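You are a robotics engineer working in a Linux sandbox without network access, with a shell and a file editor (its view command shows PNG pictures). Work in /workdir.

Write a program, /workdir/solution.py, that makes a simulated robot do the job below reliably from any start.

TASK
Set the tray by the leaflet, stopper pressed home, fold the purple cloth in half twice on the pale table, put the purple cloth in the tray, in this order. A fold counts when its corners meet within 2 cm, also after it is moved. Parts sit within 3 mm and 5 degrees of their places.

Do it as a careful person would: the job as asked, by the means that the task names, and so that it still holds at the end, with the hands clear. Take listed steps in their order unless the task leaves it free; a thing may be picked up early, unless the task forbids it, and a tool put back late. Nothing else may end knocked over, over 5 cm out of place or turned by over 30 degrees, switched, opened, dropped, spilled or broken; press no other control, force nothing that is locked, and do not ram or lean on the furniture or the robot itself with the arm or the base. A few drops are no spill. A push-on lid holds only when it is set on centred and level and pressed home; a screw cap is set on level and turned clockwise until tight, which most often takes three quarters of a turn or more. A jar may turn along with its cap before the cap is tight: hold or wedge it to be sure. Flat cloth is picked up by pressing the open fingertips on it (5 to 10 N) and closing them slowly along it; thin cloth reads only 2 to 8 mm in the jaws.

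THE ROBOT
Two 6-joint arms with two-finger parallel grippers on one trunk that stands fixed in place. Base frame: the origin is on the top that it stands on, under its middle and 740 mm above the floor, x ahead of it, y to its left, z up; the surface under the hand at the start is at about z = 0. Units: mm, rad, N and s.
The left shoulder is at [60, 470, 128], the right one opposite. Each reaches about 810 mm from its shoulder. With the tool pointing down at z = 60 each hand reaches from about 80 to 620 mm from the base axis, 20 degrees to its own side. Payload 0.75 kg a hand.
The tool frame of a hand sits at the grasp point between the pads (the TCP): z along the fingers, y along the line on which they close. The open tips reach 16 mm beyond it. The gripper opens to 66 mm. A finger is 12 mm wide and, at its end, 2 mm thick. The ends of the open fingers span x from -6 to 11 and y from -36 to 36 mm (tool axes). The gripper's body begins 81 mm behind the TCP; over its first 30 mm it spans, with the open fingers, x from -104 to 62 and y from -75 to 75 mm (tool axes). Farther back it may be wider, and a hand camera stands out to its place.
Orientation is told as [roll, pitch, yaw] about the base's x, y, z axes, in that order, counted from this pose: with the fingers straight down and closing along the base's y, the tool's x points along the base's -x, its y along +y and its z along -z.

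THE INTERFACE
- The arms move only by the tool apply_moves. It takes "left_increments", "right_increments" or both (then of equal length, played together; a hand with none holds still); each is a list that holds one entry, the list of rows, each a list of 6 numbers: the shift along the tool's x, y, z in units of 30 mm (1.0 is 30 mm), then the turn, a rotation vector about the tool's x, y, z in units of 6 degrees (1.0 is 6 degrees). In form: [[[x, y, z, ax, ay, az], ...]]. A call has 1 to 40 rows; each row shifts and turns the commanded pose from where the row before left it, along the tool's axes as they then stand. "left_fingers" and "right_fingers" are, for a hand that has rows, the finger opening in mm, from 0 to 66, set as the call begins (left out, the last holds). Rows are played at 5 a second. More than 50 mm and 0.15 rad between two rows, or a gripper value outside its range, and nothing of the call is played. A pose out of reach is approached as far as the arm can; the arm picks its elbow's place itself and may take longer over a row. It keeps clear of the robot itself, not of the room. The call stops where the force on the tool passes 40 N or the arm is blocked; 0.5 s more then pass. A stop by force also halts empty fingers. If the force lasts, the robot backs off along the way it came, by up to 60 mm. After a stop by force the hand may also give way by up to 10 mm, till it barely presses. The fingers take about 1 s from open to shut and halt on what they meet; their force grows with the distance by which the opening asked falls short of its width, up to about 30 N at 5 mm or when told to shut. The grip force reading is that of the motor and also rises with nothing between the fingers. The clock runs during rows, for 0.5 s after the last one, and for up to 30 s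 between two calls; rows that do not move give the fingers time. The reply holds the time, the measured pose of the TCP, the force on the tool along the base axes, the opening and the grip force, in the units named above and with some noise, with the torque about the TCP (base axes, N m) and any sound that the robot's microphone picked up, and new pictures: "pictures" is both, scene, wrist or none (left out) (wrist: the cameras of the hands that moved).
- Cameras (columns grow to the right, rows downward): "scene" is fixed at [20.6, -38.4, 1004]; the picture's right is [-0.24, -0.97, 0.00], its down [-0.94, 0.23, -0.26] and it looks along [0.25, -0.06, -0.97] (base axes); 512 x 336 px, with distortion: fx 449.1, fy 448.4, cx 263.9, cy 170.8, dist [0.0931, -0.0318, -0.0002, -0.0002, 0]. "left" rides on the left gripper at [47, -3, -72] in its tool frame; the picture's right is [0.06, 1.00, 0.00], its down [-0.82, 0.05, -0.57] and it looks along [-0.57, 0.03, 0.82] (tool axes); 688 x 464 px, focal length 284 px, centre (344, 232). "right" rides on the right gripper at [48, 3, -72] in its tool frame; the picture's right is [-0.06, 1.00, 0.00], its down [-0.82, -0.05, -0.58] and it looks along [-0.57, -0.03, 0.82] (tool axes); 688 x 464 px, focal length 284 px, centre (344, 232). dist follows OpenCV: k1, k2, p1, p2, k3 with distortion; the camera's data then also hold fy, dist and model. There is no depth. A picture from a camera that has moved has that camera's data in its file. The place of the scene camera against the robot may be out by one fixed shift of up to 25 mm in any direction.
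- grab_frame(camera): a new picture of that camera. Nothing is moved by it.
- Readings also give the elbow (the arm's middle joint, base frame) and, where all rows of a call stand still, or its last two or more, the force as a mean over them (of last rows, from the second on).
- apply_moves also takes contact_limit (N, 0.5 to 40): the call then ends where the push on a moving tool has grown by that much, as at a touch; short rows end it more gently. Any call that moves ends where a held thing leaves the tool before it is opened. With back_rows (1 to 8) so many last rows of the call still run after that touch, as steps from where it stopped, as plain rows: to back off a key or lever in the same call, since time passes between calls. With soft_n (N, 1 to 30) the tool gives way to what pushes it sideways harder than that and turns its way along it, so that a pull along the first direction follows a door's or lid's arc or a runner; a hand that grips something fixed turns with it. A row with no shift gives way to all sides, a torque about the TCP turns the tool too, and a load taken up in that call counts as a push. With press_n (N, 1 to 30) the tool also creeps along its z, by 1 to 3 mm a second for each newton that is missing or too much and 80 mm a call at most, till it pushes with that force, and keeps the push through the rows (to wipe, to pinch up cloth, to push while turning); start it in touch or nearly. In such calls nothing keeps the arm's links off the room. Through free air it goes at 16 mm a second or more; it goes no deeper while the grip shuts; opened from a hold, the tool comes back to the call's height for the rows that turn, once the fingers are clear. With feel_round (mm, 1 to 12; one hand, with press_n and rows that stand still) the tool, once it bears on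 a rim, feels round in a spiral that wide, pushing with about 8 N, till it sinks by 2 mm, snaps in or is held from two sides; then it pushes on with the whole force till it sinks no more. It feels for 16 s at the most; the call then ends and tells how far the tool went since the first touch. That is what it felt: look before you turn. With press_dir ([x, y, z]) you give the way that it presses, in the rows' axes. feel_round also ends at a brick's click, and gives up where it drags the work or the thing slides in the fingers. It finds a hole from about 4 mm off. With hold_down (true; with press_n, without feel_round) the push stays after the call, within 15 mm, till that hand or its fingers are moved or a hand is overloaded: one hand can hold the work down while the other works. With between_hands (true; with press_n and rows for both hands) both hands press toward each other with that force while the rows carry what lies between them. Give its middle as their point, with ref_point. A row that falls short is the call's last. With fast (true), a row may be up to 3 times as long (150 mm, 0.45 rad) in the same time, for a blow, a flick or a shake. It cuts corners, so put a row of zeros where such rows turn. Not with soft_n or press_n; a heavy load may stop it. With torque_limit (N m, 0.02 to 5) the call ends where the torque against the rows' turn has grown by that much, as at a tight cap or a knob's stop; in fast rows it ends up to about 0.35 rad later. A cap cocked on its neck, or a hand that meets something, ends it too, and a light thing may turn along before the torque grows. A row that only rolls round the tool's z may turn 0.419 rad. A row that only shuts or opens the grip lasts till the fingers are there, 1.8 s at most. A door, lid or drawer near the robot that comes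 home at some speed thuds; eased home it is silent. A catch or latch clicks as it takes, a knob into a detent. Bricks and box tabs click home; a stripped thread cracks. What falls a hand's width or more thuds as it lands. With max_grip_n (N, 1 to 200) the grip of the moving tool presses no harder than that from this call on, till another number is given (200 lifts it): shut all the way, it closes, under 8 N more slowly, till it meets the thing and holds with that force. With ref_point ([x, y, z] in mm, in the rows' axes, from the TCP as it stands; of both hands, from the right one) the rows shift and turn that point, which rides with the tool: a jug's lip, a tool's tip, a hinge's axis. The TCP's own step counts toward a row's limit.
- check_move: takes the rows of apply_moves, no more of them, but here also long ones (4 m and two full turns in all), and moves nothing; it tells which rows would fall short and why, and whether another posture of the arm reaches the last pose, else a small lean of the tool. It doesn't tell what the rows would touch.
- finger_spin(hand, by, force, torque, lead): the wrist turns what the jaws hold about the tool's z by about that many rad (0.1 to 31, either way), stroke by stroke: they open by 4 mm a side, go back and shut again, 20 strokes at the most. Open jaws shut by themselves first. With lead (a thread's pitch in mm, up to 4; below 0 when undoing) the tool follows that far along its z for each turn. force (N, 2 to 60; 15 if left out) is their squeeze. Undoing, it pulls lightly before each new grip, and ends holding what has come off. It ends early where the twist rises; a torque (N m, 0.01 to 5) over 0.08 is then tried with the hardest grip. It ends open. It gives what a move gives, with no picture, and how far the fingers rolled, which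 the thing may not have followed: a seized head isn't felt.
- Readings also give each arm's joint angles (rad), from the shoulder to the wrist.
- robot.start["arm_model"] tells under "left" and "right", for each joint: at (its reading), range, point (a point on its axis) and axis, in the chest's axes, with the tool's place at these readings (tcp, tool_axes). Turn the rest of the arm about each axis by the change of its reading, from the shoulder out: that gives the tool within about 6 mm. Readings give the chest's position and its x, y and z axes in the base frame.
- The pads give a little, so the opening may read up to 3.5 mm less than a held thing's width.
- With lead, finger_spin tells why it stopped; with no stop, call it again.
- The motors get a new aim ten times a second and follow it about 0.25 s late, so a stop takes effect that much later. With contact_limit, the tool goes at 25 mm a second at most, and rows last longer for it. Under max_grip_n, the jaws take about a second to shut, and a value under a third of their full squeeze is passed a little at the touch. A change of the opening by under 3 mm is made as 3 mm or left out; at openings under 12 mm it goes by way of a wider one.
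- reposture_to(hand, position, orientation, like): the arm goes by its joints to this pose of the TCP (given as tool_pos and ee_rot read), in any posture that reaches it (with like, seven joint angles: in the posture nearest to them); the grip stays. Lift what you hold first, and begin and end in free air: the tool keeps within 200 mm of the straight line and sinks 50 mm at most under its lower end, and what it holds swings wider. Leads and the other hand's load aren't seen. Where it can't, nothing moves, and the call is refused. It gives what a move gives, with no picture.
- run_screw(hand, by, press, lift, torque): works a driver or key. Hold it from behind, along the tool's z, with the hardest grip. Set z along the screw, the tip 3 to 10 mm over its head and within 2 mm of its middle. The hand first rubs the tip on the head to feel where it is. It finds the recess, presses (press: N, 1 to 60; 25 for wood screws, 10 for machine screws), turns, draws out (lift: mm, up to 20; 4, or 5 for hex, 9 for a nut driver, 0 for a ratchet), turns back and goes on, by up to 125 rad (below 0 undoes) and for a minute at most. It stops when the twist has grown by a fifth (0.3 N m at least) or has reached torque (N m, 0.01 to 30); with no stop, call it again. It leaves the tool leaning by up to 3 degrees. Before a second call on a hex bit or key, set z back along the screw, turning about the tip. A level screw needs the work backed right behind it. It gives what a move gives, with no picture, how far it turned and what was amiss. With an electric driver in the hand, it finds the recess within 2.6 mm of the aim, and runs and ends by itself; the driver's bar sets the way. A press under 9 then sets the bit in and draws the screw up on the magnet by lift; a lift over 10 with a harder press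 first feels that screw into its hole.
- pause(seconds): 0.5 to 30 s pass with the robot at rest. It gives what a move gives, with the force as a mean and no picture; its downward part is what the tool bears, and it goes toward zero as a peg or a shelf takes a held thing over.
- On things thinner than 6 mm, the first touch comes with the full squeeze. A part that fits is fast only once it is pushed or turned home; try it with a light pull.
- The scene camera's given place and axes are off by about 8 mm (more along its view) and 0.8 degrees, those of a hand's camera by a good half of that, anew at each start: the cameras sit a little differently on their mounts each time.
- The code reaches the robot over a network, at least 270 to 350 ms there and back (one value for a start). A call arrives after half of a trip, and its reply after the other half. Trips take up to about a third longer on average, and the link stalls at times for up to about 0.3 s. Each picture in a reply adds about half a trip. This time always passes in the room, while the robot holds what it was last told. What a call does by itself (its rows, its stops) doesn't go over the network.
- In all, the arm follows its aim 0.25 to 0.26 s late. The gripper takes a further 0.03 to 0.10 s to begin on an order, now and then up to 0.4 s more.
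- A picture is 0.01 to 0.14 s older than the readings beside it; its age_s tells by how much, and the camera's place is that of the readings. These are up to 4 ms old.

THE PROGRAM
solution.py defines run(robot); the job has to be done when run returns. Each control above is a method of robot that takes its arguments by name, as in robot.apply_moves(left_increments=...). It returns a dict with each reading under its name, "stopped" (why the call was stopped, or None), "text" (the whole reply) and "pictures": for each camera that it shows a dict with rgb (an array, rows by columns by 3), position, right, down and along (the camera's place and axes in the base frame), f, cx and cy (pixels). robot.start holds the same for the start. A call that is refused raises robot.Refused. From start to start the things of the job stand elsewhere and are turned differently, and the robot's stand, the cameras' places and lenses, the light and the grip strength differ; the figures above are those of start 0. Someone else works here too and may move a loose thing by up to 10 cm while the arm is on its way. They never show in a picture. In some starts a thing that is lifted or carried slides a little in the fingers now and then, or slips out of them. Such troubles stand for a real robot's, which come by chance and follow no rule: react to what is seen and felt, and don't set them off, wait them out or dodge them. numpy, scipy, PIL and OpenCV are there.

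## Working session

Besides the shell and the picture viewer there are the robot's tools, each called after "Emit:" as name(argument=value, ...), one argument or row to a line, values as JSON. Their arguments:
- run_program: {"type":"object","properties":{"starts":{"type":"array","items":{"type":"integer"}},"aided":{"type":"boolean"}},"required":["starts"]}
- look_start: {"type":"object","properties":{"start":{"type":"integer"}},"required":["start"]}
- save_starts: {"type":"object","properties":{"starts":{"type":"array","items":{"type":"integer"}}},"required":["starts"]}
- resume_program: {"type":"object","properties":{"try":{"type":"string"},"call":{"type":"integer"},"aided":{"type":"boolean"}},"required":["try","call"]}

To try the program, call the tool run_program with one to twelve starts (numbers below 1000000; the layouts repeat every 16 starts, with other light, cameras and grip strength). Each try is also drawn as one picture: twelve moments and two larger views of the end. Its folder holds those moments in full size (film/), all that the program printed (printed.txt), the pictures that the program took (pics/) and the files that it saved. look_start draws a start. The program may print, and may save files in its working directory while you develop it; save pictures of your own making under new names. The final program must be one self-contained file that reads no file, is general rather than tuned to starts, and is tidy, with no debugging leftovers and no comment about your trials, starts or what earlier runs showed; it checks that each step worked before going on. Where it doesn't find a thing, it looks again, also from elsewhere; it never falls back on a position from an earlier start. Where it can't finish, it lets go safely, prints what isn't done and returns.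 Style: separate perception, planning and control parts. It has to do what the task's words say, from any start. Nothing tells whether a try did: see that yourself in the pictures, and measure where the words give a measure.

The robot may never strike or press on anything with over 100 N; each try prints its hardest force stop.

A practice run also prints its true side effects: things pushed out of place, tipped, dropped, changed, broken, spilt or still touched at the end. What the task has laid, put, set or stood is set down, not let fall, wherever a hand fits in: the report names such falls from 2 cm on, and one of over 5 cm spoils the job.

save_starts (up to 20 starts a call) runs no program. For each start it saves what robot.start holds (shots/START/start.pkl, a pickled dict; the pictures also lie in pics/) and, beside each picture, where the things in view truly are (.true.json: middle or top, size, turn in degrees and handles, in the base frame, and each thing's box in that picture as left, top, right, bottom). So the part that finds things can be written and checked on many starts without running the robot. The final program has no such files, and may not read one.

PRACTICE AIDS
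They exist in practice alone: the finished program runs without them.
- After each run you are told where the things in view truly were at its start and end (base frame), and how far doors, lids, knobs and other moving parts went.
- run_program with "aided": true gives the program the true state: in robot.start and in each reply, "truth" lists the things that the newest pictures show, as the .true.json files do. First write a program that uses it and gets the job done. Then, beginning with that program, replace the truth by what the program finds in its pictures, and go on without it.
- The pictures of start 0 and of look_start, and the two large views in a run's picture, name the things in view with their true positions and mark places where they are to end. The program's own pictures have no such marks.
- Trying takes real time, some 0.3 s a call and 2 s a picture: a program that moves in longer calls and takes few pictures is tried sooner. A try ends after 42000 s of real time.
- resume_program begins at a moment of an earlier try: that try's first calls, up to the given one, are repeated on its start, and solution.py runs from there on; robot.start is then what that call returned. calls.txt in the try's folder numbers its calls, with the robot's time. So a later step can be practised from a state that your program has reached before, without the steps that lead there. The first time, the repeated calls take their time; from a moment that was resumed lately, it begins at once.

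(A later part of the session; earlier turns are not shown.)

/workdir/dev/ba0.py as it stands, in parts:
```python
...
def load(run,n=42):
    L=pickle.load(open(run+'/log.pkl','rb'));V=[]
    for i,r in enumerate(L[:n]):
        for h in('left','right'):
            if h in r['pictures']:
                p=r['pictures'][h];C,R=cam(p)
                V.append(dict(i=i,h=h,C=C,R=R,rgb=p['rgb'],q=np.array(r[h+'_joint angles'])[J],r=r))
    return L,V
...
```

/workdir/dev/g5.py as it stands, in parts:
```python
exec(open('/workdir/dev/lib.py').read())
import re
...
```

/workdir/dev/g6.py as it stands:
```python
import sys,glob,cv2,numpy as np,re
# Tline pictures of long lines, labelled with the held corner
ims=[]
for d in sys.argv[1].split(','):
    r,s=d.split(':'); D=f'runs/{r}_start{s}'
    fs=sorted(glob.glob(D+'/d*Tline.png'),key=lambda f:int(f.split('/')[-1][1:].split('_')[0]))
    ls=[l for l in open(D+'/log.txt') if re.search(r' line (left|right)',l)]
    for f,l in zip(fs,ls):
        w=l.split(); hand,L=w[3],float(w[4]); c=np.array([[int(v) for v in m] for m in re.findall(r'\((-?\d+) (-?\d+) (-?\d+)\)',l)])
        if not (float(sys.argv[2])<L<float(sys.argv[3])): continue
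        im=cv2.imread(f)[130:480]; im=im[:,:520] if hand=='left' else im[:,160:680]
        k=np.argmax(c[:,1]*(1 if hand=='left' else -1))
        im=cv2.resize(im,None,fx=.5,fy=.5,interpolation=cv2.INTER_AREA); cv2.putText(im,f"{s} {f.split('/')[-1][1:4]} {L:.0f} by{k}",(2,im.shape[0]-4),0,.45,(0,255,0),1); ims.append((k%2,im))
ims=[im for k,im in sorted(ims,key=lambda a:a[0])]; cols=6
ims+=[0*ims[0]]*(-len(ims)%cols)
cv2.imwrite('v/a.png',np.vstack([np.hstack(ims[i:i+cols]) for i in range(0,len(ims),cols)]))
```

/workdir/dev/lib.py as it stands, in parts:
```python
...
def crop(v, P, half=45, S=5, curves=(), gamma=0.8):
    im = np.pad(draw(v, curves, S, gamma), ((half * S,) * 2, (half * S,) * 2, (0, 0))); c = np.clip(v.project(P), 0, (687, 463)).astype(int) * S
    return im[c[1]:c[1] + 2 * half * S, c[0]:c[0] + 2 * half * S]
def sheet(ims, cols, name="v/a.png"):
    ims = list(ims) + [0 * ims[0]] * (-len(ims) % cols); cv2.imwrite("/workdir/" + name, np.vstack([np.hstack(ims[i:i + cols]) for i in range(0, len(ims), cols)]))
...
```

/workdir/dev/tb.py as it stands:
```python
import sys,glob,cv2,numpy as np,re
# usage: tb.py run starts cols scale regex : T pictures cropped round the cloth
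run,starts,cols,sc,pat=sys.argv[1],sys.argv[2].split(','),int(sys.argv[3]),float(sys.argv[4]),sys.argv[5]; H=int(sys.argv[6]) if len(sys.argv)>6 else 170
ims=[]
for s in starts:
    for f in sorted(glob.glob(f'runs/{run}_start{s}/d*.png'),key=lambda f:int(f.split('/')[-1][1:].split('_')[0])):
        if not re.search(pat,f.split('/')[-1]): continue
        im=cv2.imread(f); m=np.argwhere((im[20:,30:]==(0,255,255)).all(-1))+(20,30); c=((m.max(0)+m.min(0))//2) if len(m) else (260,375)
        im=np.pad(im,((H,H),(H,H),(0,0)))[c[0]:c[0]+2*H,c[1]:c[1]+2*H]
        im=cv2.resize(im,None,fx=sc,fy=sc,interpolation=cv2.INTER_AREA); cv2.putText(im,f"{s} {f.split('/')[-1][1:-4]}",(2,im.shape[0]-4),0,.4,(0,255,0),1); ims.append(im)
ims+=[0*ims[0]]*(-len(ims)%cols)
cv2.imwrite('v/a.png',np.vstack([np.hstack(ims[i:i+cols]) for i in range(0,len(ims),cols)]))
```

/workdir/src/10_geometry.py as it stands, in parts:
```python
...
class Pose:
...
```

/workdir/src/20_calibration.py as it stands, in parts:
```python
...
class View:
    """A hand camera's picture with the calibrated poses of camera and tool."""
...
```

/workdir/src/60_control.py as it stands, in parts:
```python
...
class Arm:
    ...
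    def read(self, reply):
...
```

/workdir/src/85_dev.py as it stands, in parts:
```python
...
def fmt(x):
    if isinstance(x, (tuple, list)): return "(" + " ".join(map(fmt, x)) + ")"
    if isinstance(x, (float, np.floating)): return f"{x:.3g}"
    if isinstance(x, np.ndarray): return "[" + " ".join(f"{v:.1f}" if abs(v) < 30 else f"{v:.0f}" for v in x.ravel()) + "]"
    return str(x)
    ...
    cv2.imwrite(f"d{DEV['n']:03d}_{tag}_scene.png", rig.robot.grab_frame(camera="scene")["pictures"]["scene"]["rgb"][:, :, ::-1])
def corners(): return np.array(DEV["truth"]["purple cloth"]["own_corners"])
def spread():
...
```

```bash
cd /workdir; cat > dev/s2.py <<'E'
import sys,glob,re,numpy as np
# one compact line per attempt
for d in sorted(glob.glob(f'/workdir/runs/{sys.argv[1]}*'),key=lambda d:int(d.split('start')[-1])):
    out='== '+d.split('/')[-1]
    for l in open(d+'/log.txt'):
        w=l.split()
        if len(w)<3: continue
        k=w[2]; c=np.array([[int(v) for v in m] for m in re.findall(r'\((-?\d+) (-?\d+) (-?\d+)\)',l)]); br=[[float(x) for x in b.split()] for b in re.findall(r'\[([-\d. ]+)\]',l)]
        if k=='SPREAD': out+=f'\n {w[0]} {w[1]} '
        elif k=='TRAY': out+=f' tray {w[0]} {w[1]}'
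        elif k=='line': out+=f" {w[3][0].upper()}{np.argmax(c[:,1]*(1 if w[3]=='left' else -1)) if len(c) else ''}:{w[4]}"
        elif k=='flank': out+='f'
        elif k=='pair': out+=f' P{w[3]}'
        elif k=='laid': out+=f' LAY{w[3]}@{w[0]}'
        elif k=='stroked': out+=' stroke'
        elif k=='opened' and br[1][0]>170 and float(l.split(']')[2].split()[1])>.35: out+=f' O({br[1][0]:.0f}x{br[1][1]:.0f} {br[2][1]:.0f},{br[2][2]:.0f})'
        elif k=='sheet': out+=f" S{w[3]}@{w[0]}(ex {br[1][0]:.0f},{br[1][1]:.0f} sup {l.split(']')[2].split()[1]} c{max(br[2]):.0f} s{max(br[3]):.1f} T{'/'.join(re.findall(r'[0-9]+',l.split('TRUE')[-1])) if 'TRUE' in l else ''})"
        elif k=='scooped': out+=f" scoop{w[3]}"
        elif k in('SETBACK','DONE'): out+=' !'+' '.join(w[2+(k=='SETBACK'):])[:48]+'!'
        elif k=='[stop]': out+=' [stop '+' '.join(w[3:])[:25]+']'
    print(out)
E
python3 dev/s2.py 059
```

```text
== 059_start38 tray 147 t=335
 157 t=372  R1:216 R1:227 L3:348f L2:239 L2:242 R0:255 R0:283 L2:375 P271 L3:290 R1:299 L3:348f L2:247 L2:267 R0:332f R3:224 R3:235 !the hands would meet!
 368 t=1081  R2:281 L0:283 R2:311 L0:356 P246 L1:305 R3:312 L1:296 R3:309 L1:309 R3:323f R0:252 R0:260 L2:329 P239 !no two corners of the cloth can be found! O(206x342 117,89)
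 586 t=1774  R3:325 P227 R2:350 L0:351f L1:257 L1:264 R3:313 L1:302 R3:306 L1:297 R3:316f R0:263 R0:281 L2:349f L2:184 L1:205 !no two corners of the cloth can be found!
== 059_start46 tray 149 t=361
 159 t=397  R1:208 R1:203 !the hands would meet!
 212 t=553  R2:267 R2:270 L1:306 R3:351 P265 [stop stopped in row 4 (right h] LAY0@294 O(241x287 3,6) LAY0@312 O(236x290 2,8) LAY1@331 S1@337(ex 6,-6 sup 0.785 c13 s4.4 T4/9/301)
 337 t=935  L1:271 R3:351 P239 R2:202 R2:218 L1:216 L1:218 R2:303 L0:277 R1:276 R1:282 L0:305 R2:361 P242 R3:322f R0:227 R0:230 L2:293 !no two corners of the cloth can be found!
 596 t=1708  L2:346f L1:264 R0:403 P267 LAY0@663 O(233x286 8,-0) LAY0@684 O(234x286 3,27) stroke O(233x285 3,28) O(233x286 3,28) stroke O(234x284 3,30)
== 059_start64 tray 180 t=446
 190 t=482  L2:356f L0:201 L0:225 R1:291 L3:331f L0:271 R2:313 L0:339f L2:260 R1:324 L3:322 P271 LAY0@377 O(222x286 32,5) LAY0@396 O(234x290 4,10) stroke O(234x290 3,8) O(234x290 3,8) O(233x292 3,8) O(233x290 3,8) O(233x291 3,8) O(233x291 3,8)
 444 t=1244  R1:322 L3:320 P243 L2:305 R0:269 R0:270 L2:276 R0:290 R0:291 L2:232 L2:262 R1:271 R1:267 L2:280 R0:268 R0:268 L2:257 R1:304 !no two corners of the cloth can be found!
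== 059_start66 tray 151 t=322
 161 t=357  R2:198 R2:222 !the hands would meet!
 190 t=458  R0:268 R0:266 L2:312 R0:348f R0:187 R2:212 L1:319 P252 LAY0@296 O(230x288 29,4) stroke O(229x288 18,4) LAY0@327 O(218x293 0,9) O(219x293 2,9) O(218x293 1,8) O(218x293 1,8) O(218x293 1,9) O(219x293 1,9)
 363 t=958  !the cloth is not where it should be! O(220x294 -0,10)
 375 t=999  L1:327 P266 !the cloth is not where it should be! O(215x290 1,18)
 414 t=1126  R3:303 L1:308 R3:360 P280 LAY0@483 O(217x289 2,3) LAY0@502 O(209x291 11,4) stroke O(208x292 6,4) [stop stopped in row 21 (right ] !a move was cut short: stopped in row 21 (right h!
 554 t=1546  L0:286 R2:263 R2:263 L1:278 R2:287 L0:273 R3:308 L1:313 R3:308 L1:307 R3:323 P287 LAY0@724 O(213x287 2,7) O(212x288 2,6) O(213x288 2,7) O(212x288 2,6) O(212x287 2,6) O(212x287 2,5)
== 059_start67 tray 164 t=354
 174 t=390  L2:323 P197 !the left hand cannot pinch at [ 251. -105.]! O(219x288 2,-1)
 225 t=548  R0:305 [stop stopped in row 4 (left ha] !a move was cut short: stopped in row 4 (left han!
 262 t=659  R2:338 L0:303 R2:364f R1:299 L3:365 [stop stopped in row 4 (right h] R1:366 P275 LAY0@375 O(208x286 3,12) stroke O(209x286 3,13) LAY0@406 O(239x292 8,1) LAY0@425 O(222x292 2,4) LAY0@446 O(235x293 10,2) stroke O(236x292 10,2)
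 468 t=1227  [stop stopped in row 4 (left ha] L3:343 R1:362f R0:248 R0:253 L1:240 L1:245 R0:229 R0:227 L1:223 L1:231 !the hands would meet! !the hands would meet! !the hands would meet! !the hands would meet! !the hands would meet! !the hands would meet! !the hands would meet! !the hands would meet! !the hands would meet! !the hands would meet! !the hands would meet! !the hands would meet! !the hands would meet! !the hands would meet! !the hands would meet! !the hands would meet! !the hands would meet! !the hands would meet! !the hands would meet! !the hands would meet! !the hands would meet!
== 059_start69 [stop stopped in row 2 (right h] !a move was cut short: stopped in row 2 (right ha! [stop stopped in row 3 (right h] !the flask cannot be taken! !the flask cannot be taken! !the flask cannot be taken! !the flask cannot be taken! !the flask cannot be taken! !the flask cannot be taken! !the flask cannot be taken! !the flask cannot be taken! !the flask cannot be taken! !the flask cannot be taken! !the flask cannot be taken! !the flask cannot be taken! !the flask cannot be taken! !the flask cannot be taken! !the flask cannot be taken! !the flask cannot be taken! !the flask cannot be taken! !the flask cannot be taken! !the flask cannot be taken! !the flask cannot be taken! !the flask cannot be taken! !the flask cannot be taken!
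== 059_start72 [stop stopped in row 2 (left ha] !a move was cut short: stopped in row 2 (left han! tray 238 t=610
 248 t=646  L3:347 P276 LAY0@291 O(235x294 -1,1) O(234x294 -1,-0) O(235x293 -0,0) O(235x294 -1,-1) O(235x294 0,-0) O(235x294 -0,0) O(235x294 -0,0)
 333 t=889  L3:328 R1:367 P271 LAY0@375 O(238x295 2,11) stroke O(238x294 2,8) LAY0@408 O(242x292 15,0) stroke O(242x292 16,-1) LAY0@439 O(251x298 2,10) LAY0@458 O(236x294 13,-1) stroke O(236x294 15,-0)
 476 t=1279  L3:325 R1:345 P254 R0:333 P269 LAY0@554 O(241x291 17,-0) stroke O(241x290 16,-1) O(241x290 16,-1) stroke O(240x290 16,-1) O(241x290 17,-1) stroke O(240x290 17,-1)
 610 t=1634  L3:305 R1:359 P259 LAY0@658 O(234x293 9,10) stroke O(234x292 8,12) LAY0@687 O(249x293 12,4) stroke O(249x294 10,3) LAY0@717 O(251x297 3,10) stroke O(252x296 3,11)
== 059_start75 tray 225 t=522
 235 t=557  L3:364 P277 LAY0@268 O(236x292 1,2) LAY0@287 O(237x295 1,8) LAY1@305 S1@311(ex 9,-2 sup 0.935 c7 s3.2 T5/6/298) LAY2@335 S2@340(ex 5,1 sup 0.959 c5 s2.2 T7/10/16) scoop2.4 S2@370(ex 10,6 sup 0.768 c11 s5.6 T6/14/34) !the cloth does not lie well in the tray!
 380 t=974  R0:398f R1:268 L2:353 R0:316 P187 R3:351 P273 LAY0@488 O(227x286 -0,11) stroke O(227x286 1,12) LAY0@520 O(239x287 19,5) stroke O(239x288 11,4) LAY0@550 O(248x291 2,2) LAY0@569 O(252x292 9,1) LAY1@586 S1@592(ex 10,-8 sup 0.84 c5 s3.3 T5/11/302) LAY2@616 S2@621(ex 6,2 sup 0.787 c13 s8.7 T7/9/19)
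 621 t=1655  R0:271 L2:324f L3:179 L3:195 !the hands would meet!
```

```bash
cd /workdir
grep -n -A14 "^291 " runs/059_start72/log.txt | cut -c1-170 | tail -14; grep changed runs/059_start{64,66,72,75,46}/log.txt | awk '{print $NF}' | tr '\n' ' '; python3 dev/tb.py 059 72,75,46 9 0.5 'Tover' 170
```

```text
112-297 t=788 overview cloth (189 -152 1) (394 -144 2) (389 144 1) (192 145 1) open 0.78 top 27
113-297 t=788 opened [311 -3.9] [235 294] 0 0.914 [8.5 -1.0 0.9 9.0] 2.15 3.05 2.42
114-300 t=798 changed 825
115-303 t=805 overview cloth (189 -152 1) (394 -144 2) (389 144 1) (192 145 1) open 0.78 top 27
116-303 t=805 opened [311 -4.2] [234 294] 0.143 0.915 [8.5 -0.8 -0.3 9.1] 2.5 3.17 2.1
117-306 t=815 changed 937
118-309 t=822 overview cloth (189 -152 1) (394 -144 2) (389 144 1) (192 145 1) open 0.78 top 27
119-309 t=822 opened [311 -3.9] [235 293] 0.143 0.918 [8.5 -0.4 0.1 9.0] 2.46 2.97 2.46
120-312 t=832 changed 819
121-315 t=839 overview cloth (189 -152 1) (394 -144 2) (389 144 1) (192 145 1) open 0.78 top 27
122-315 t=839 opened [311 -3.7] [235 294] 0.143 0.905 [9.5 -1.2 -0.8 9.4] 2.08 3.62 2.08
123-318 t=848 changed 841
124-321 t=856 overview cloth (189 -152 1) (394 -144 2) (389 144 1) (192 145 1) open 0.78 top 27
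125-321 t=856 opened [311 -3.7] [235 294] 0.286 0.913 [9.3 0.5 -0.4 9.2] 2.22 2.82 2.17
202 842 870 943 870 885 466 669 638 637 585 637 0 285 882 840 764 756 660 925 825 937 819 841 752 865 409 356 428 769 716 397 6 216 0 0 30 307 195 0 0 2 299 0 75 1134 
```

View /workdir/v/a.png

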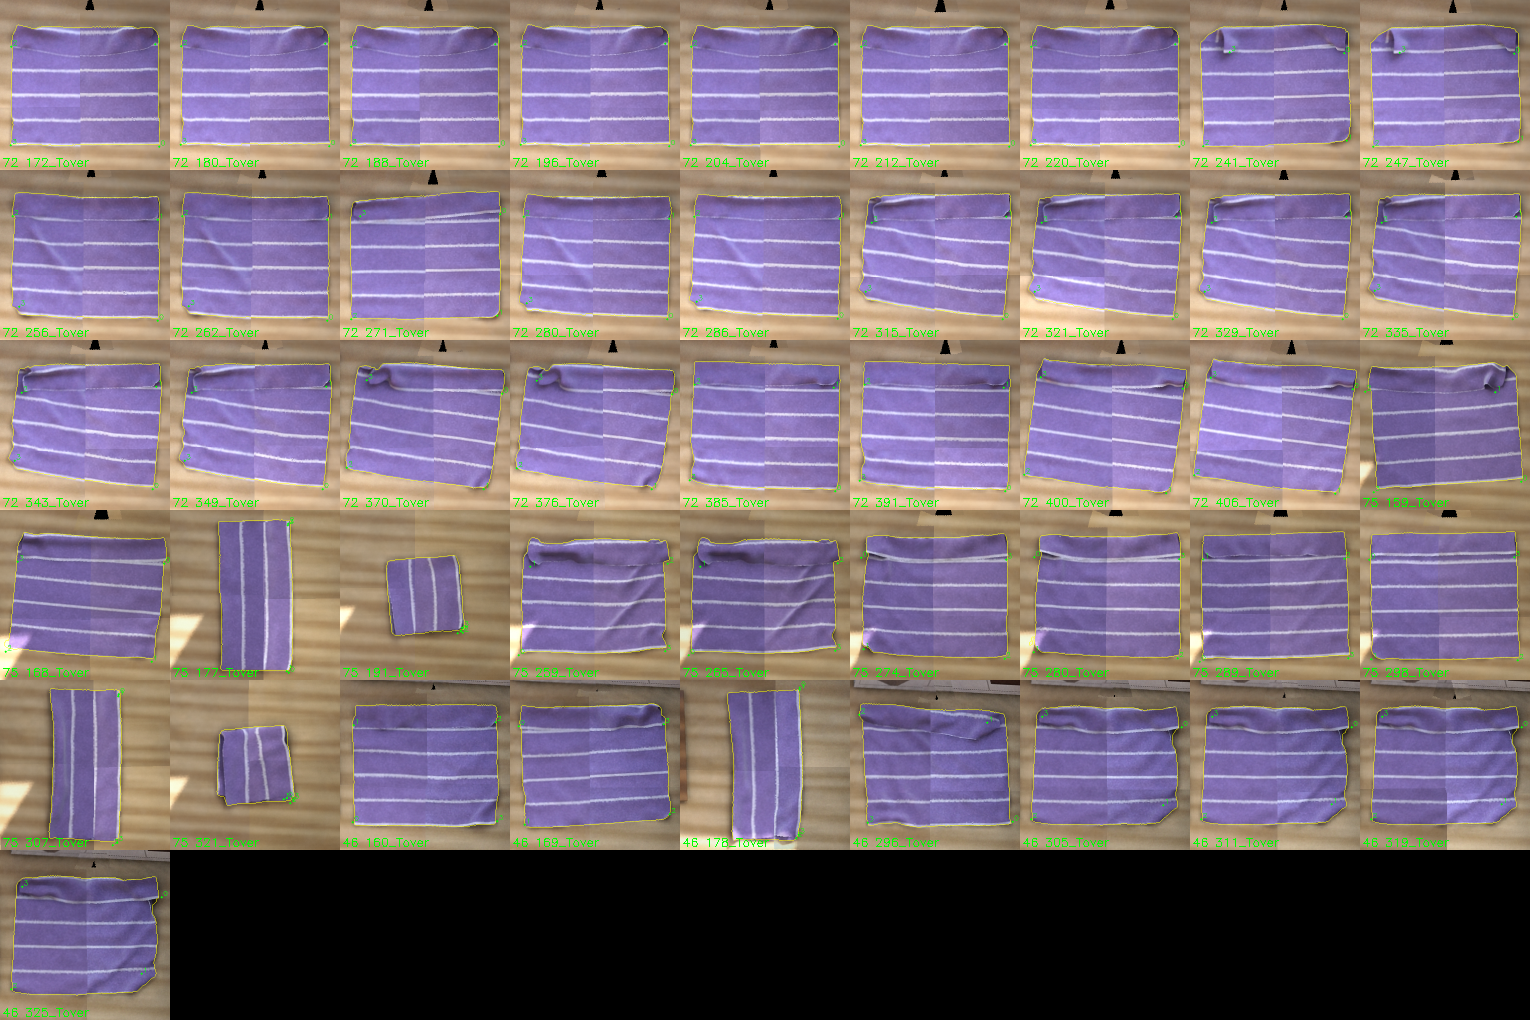

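```bash
cd /workdir && python3 dev/g6.py 059:72,059:38,059:75 285 500; grep -h " line " runs/059_start{72,38}/log.txt | awk '$5>285' | sed 's/ open.*//' | cut -c1-120 | head -24
```

```text
267 t=705 line left 347 cloth (253 90 2) (208 -25 2) (264 187 1) (252 323 30)
343 t=928 line left 328 cloth (235 135 1) (224 36 1) (251 182 7) (242 321 68)
355 t=968 line right 367 cloth (279 -178 1) (239 -282 58) (326 -67 1) (177 40 3)
488 t=1318 line left 325 cloth (222 156 2) (224 24 7) (256 176 1) (247 328 41)
502 t=1360 line right 345 cloth (272 -169 2) (241 -305 57) (241 -71 13) (229 13 1)
530 t=1441 line right 333 cloth (258 -318 9) (204 -146 4) (235 13 3) (200 -100 3)
622 t=1672 line left 305 cloth (269 118 2) (193 56 18) (294 185 1) (252 330 49)
638 t=1717 line right 359 cloth (314 -174 5) (241 -302 62) (285 -105 1) (229 38 1)
198 t=498 line left 348 cloth (213 161 1) (203 -14 1) (217 173 1) (247 347 41)
247 t=674 line left 375 cloth (216 -48 1) (279 126 1) (248 339 67) (274 128 13)
273 t=754 line left 290 cloth (223 98 3) (261 67 2) (251 100 2) (256 348 40)
295 t=818 line right 299 cloth (189 -239 5) (202 -298 14) (212 -104 4) (318 -38 1)
309 t=861 line left 348 cloth (227 148 3) (243 -5 2) (212 175 6) (252 337 62)
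339 t=973 line right 332 cloth (244 -305 60) (222 -171 11) (287 9 1) (189 -142 26)
407 t=1217 line right 311 cloth (186 -27 8) (251 -165 4) (238 -327 39) (227 -98 18)
419 t=1258 line left 356 cloth (278 336 30) (276 115 5) (243 -30 6) (263 131 18)
443 t=1341 line left 305 cloth (250 95 4) (245 308 44) (263 190 1) (236 43 1)
457 t=1383 line right 312 cloth (247 -107 4) (265 -24 9) (238 -145 1) (240 -278 21)
478 t=1434 line left 296 cloth (261 114 1) (245 329 31) (242 218 11) (227 51 10)
492 t=1472 line right 309 cloth (227 -127 2) (247 -20 10) (241 -99 1) (250 -297 24)
506 t=1515 line left 309 cloth (249 99 1) (242 324 20) (262 176 2) (203 39 11)
521 t=1558 line right 323 cloth (229 -147 8) (267 -14 8) (237 -124 1) (251 -301 41)
552 t=1671 line left 329 cloth (226 43 1) (304 151 7) (255 343 55) (228 112 20)
597 t=1819 line right 325 cloth (222 -146 10) (265 -6 10) (238 -135 1) (249 -304 34)
```

View /workdir/v/a.png

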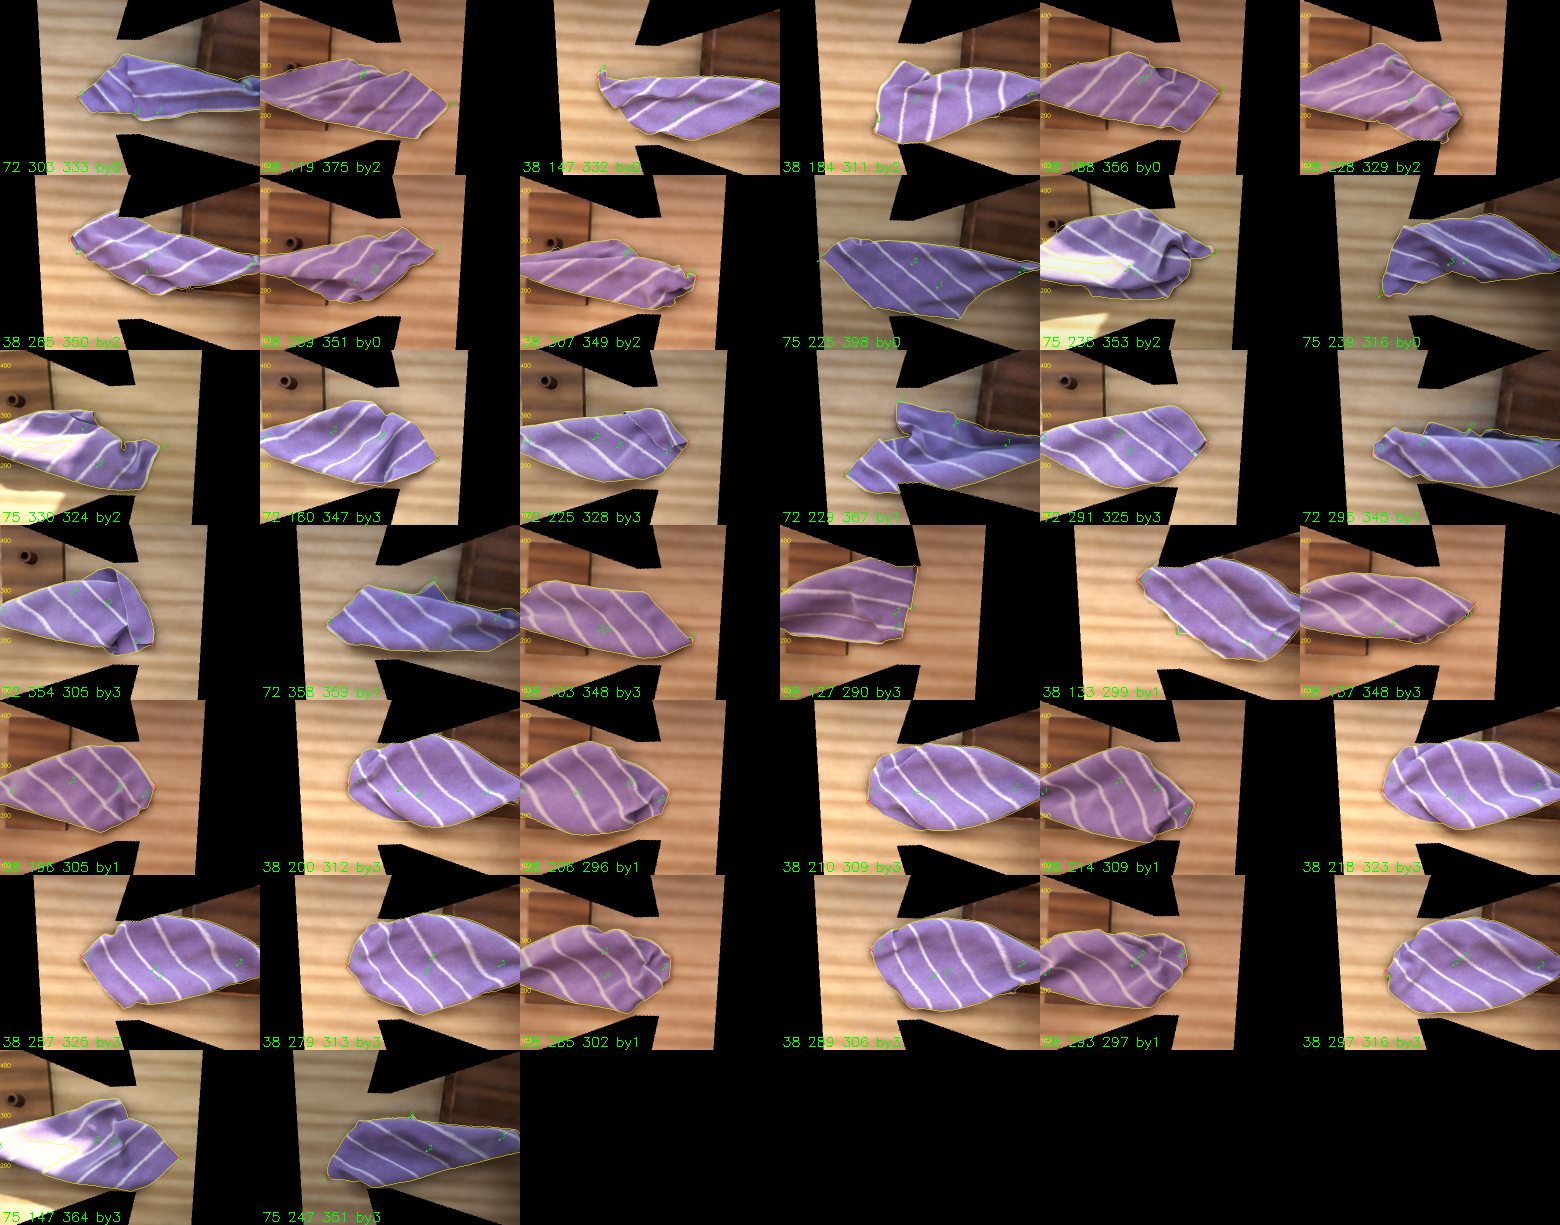

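```bash
cd /workdir
cat > dev/g7.py <<'E'
exec(open('/workdir/dev/lib.py').read())
import re
ims=[]
for s in sys.argv[2].split(','):
    D=f'{sys.argv[1]}_start{s}'; E=pickle.load(open(f'runs/{D}/views.pkl','rb'))
    for i,e in enumerate(E):
        if 'stroked' not in e['name']: continue
        v=View(e['hand'],cv2.imread(f"runs/{D}/{e['name']}.png")[:,:,::-1].copy(),e['f'],e['centre'],Pose(*e['camera']),Pose(*e['tool']),e['q'],e['opening'])
        c=np.array(e['truth']['purple cloth']['own_corners']); k=np.argmin(np.linalg.norm(c-v.tool.p,axis=1)); c0=np.array(E[i-1]['truth']['purple cloth']['own_corners'])[k]
        im=np.ascontiguousarray(crop(v,c[k],130,1)); cv2.putText(im,f"{s} c{k} z{c0[2]:.0f} d{fmt(c[k]-c0)}",(2,250),0,.45,(0,255,0),1); cv2.circle(im,(130,130),2,(0,255,0),-1); ims.append(im)
sheet(ims,6)
E
python3 dev/g7.py 059 64,66,67,72,75,46
```

```text
(no output)
```

View /workdir/v/a.png

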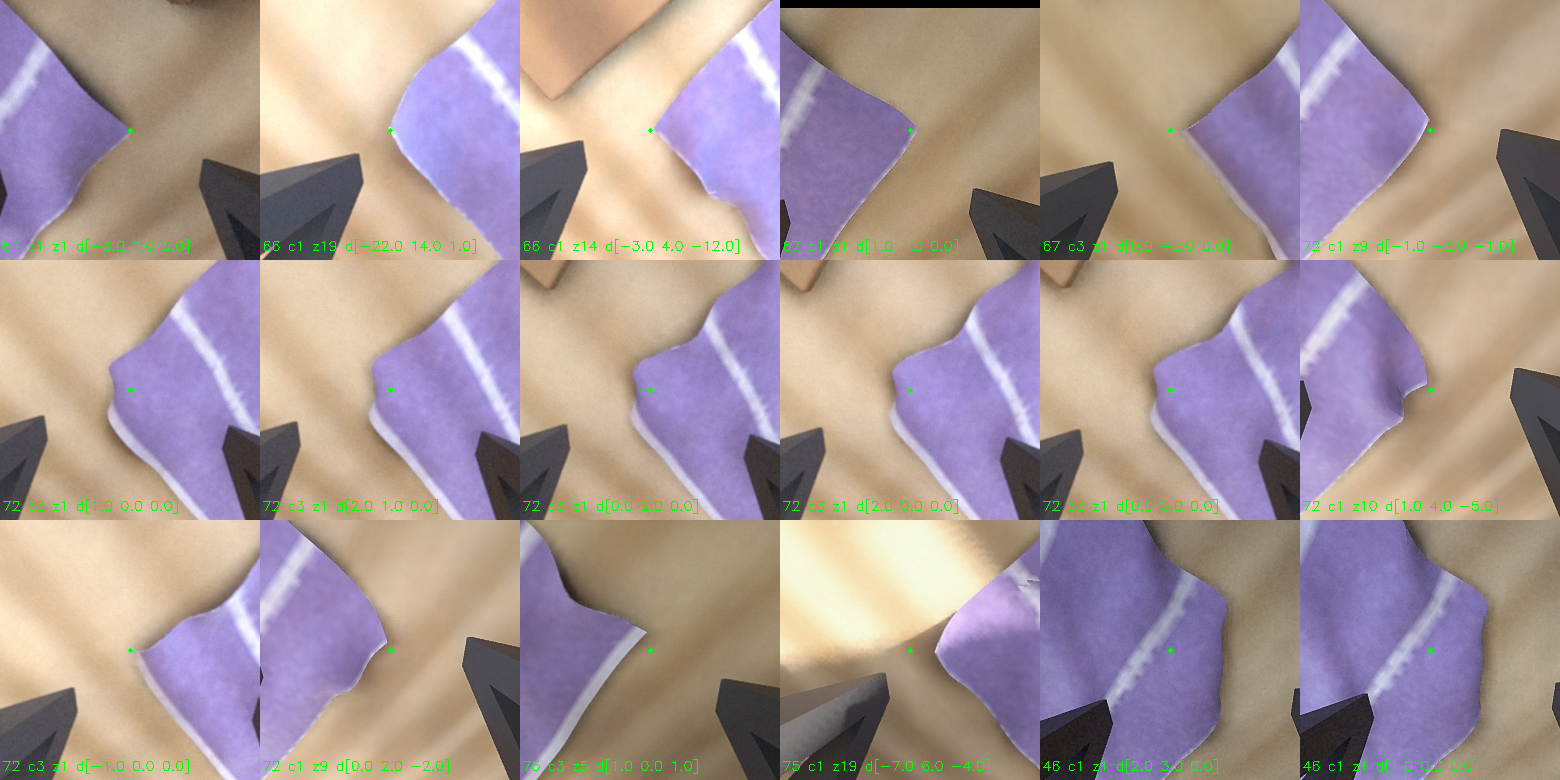

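```bash
cd /workdir
awk '$1>=340 && $1<=370' runs/059_start75/log.txt | cut -c1-170; python3 - <<'E'
exec(open('/workdir/dev/lib.py').read())
import re
ims=[]
for D in ('059_start75','056_start45','056_start39'):
    for f in sorted(glob.glob(f'runs/{D}/d*scoop*.png'))[:2]:
        ims.append(cv2.resize(cv2.imread(f),None,fx=.7,fy=.7,interpolation=cv2.INTER_AREA))
sheet([ims[i] for i in (0,2,4,1,3,5)],3)
E
```

```text
340 t=867 overview cloth (186 -72 10) (182 -66 8) (183 -76 1) (193 -76 1) open 0.26 top 15
340 t=867 sheet 2 [258 -0.5] [5.0 1.0] 4.71 0.959 [4.6 4.6 1.8 5.4] [2.1 1.7 1.7 2.2] TRUE pairs 7 10 max 16
343 t=880 confirm flask [371 -448 41] tilt 0 sup 0.54 | err [4.0 -0.0 -3.0] 0 [-1.1 4.2 -3.0]
343 t=880 confirm stopper [372 -453 81] tilt 0 sup 0.67 | err [5.1 -4.7 0.0] 0 [0.0 -0.4 0.0]
343 t=880 confirm bowl [276 -439 30] tilt 0 sup 0.79 | err [5.0 -4.3 1.5] 0 [0.6 0.6 0.0]
346 t=894 changed 30
353 t=903 step 30.3 0.618 3.39 [5.5 8.2 -1.7]
354 t=904 step 24.1 1.32 3.1 [8.8 12.8 -0.3]
355 t=906 step 19 -0.836 2.88 [4.0 6.5 -1.2]
356 t=907 step 13.9 0.56 2.67 [-2.5 -5.4 6.8]
360 t=912 scooped 2.4 TRUE pairs 9 14 max 34 cloth (209 -85 3) (181 -67 11) (181 -77 1) (190 -77 1) open 0.24 top 35
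362 t=923 holding ((right 2.4 33.1))
363 t=923 over TRUE pairs 7 14 max 35 cloth (268 -228 11) (297 -210 20) (288 -206 10) (286 -213 9) open 0.24 top 43
370 t=941 tray cloth (264 -248 12) (293 -231 19) (283 -228 10) (281 -234 9) open 0.27 top 24
370 t=941 sheet 2 [338 -322] [10.5 6.5] -12.3 0.768 [6.2 10.9 9.4 1.1] [2.8 5.6 2.5 3.1] TRUE pairs 6 14 max 34
370 t=941 SETBACK the cloth does not lie well in the tray
```

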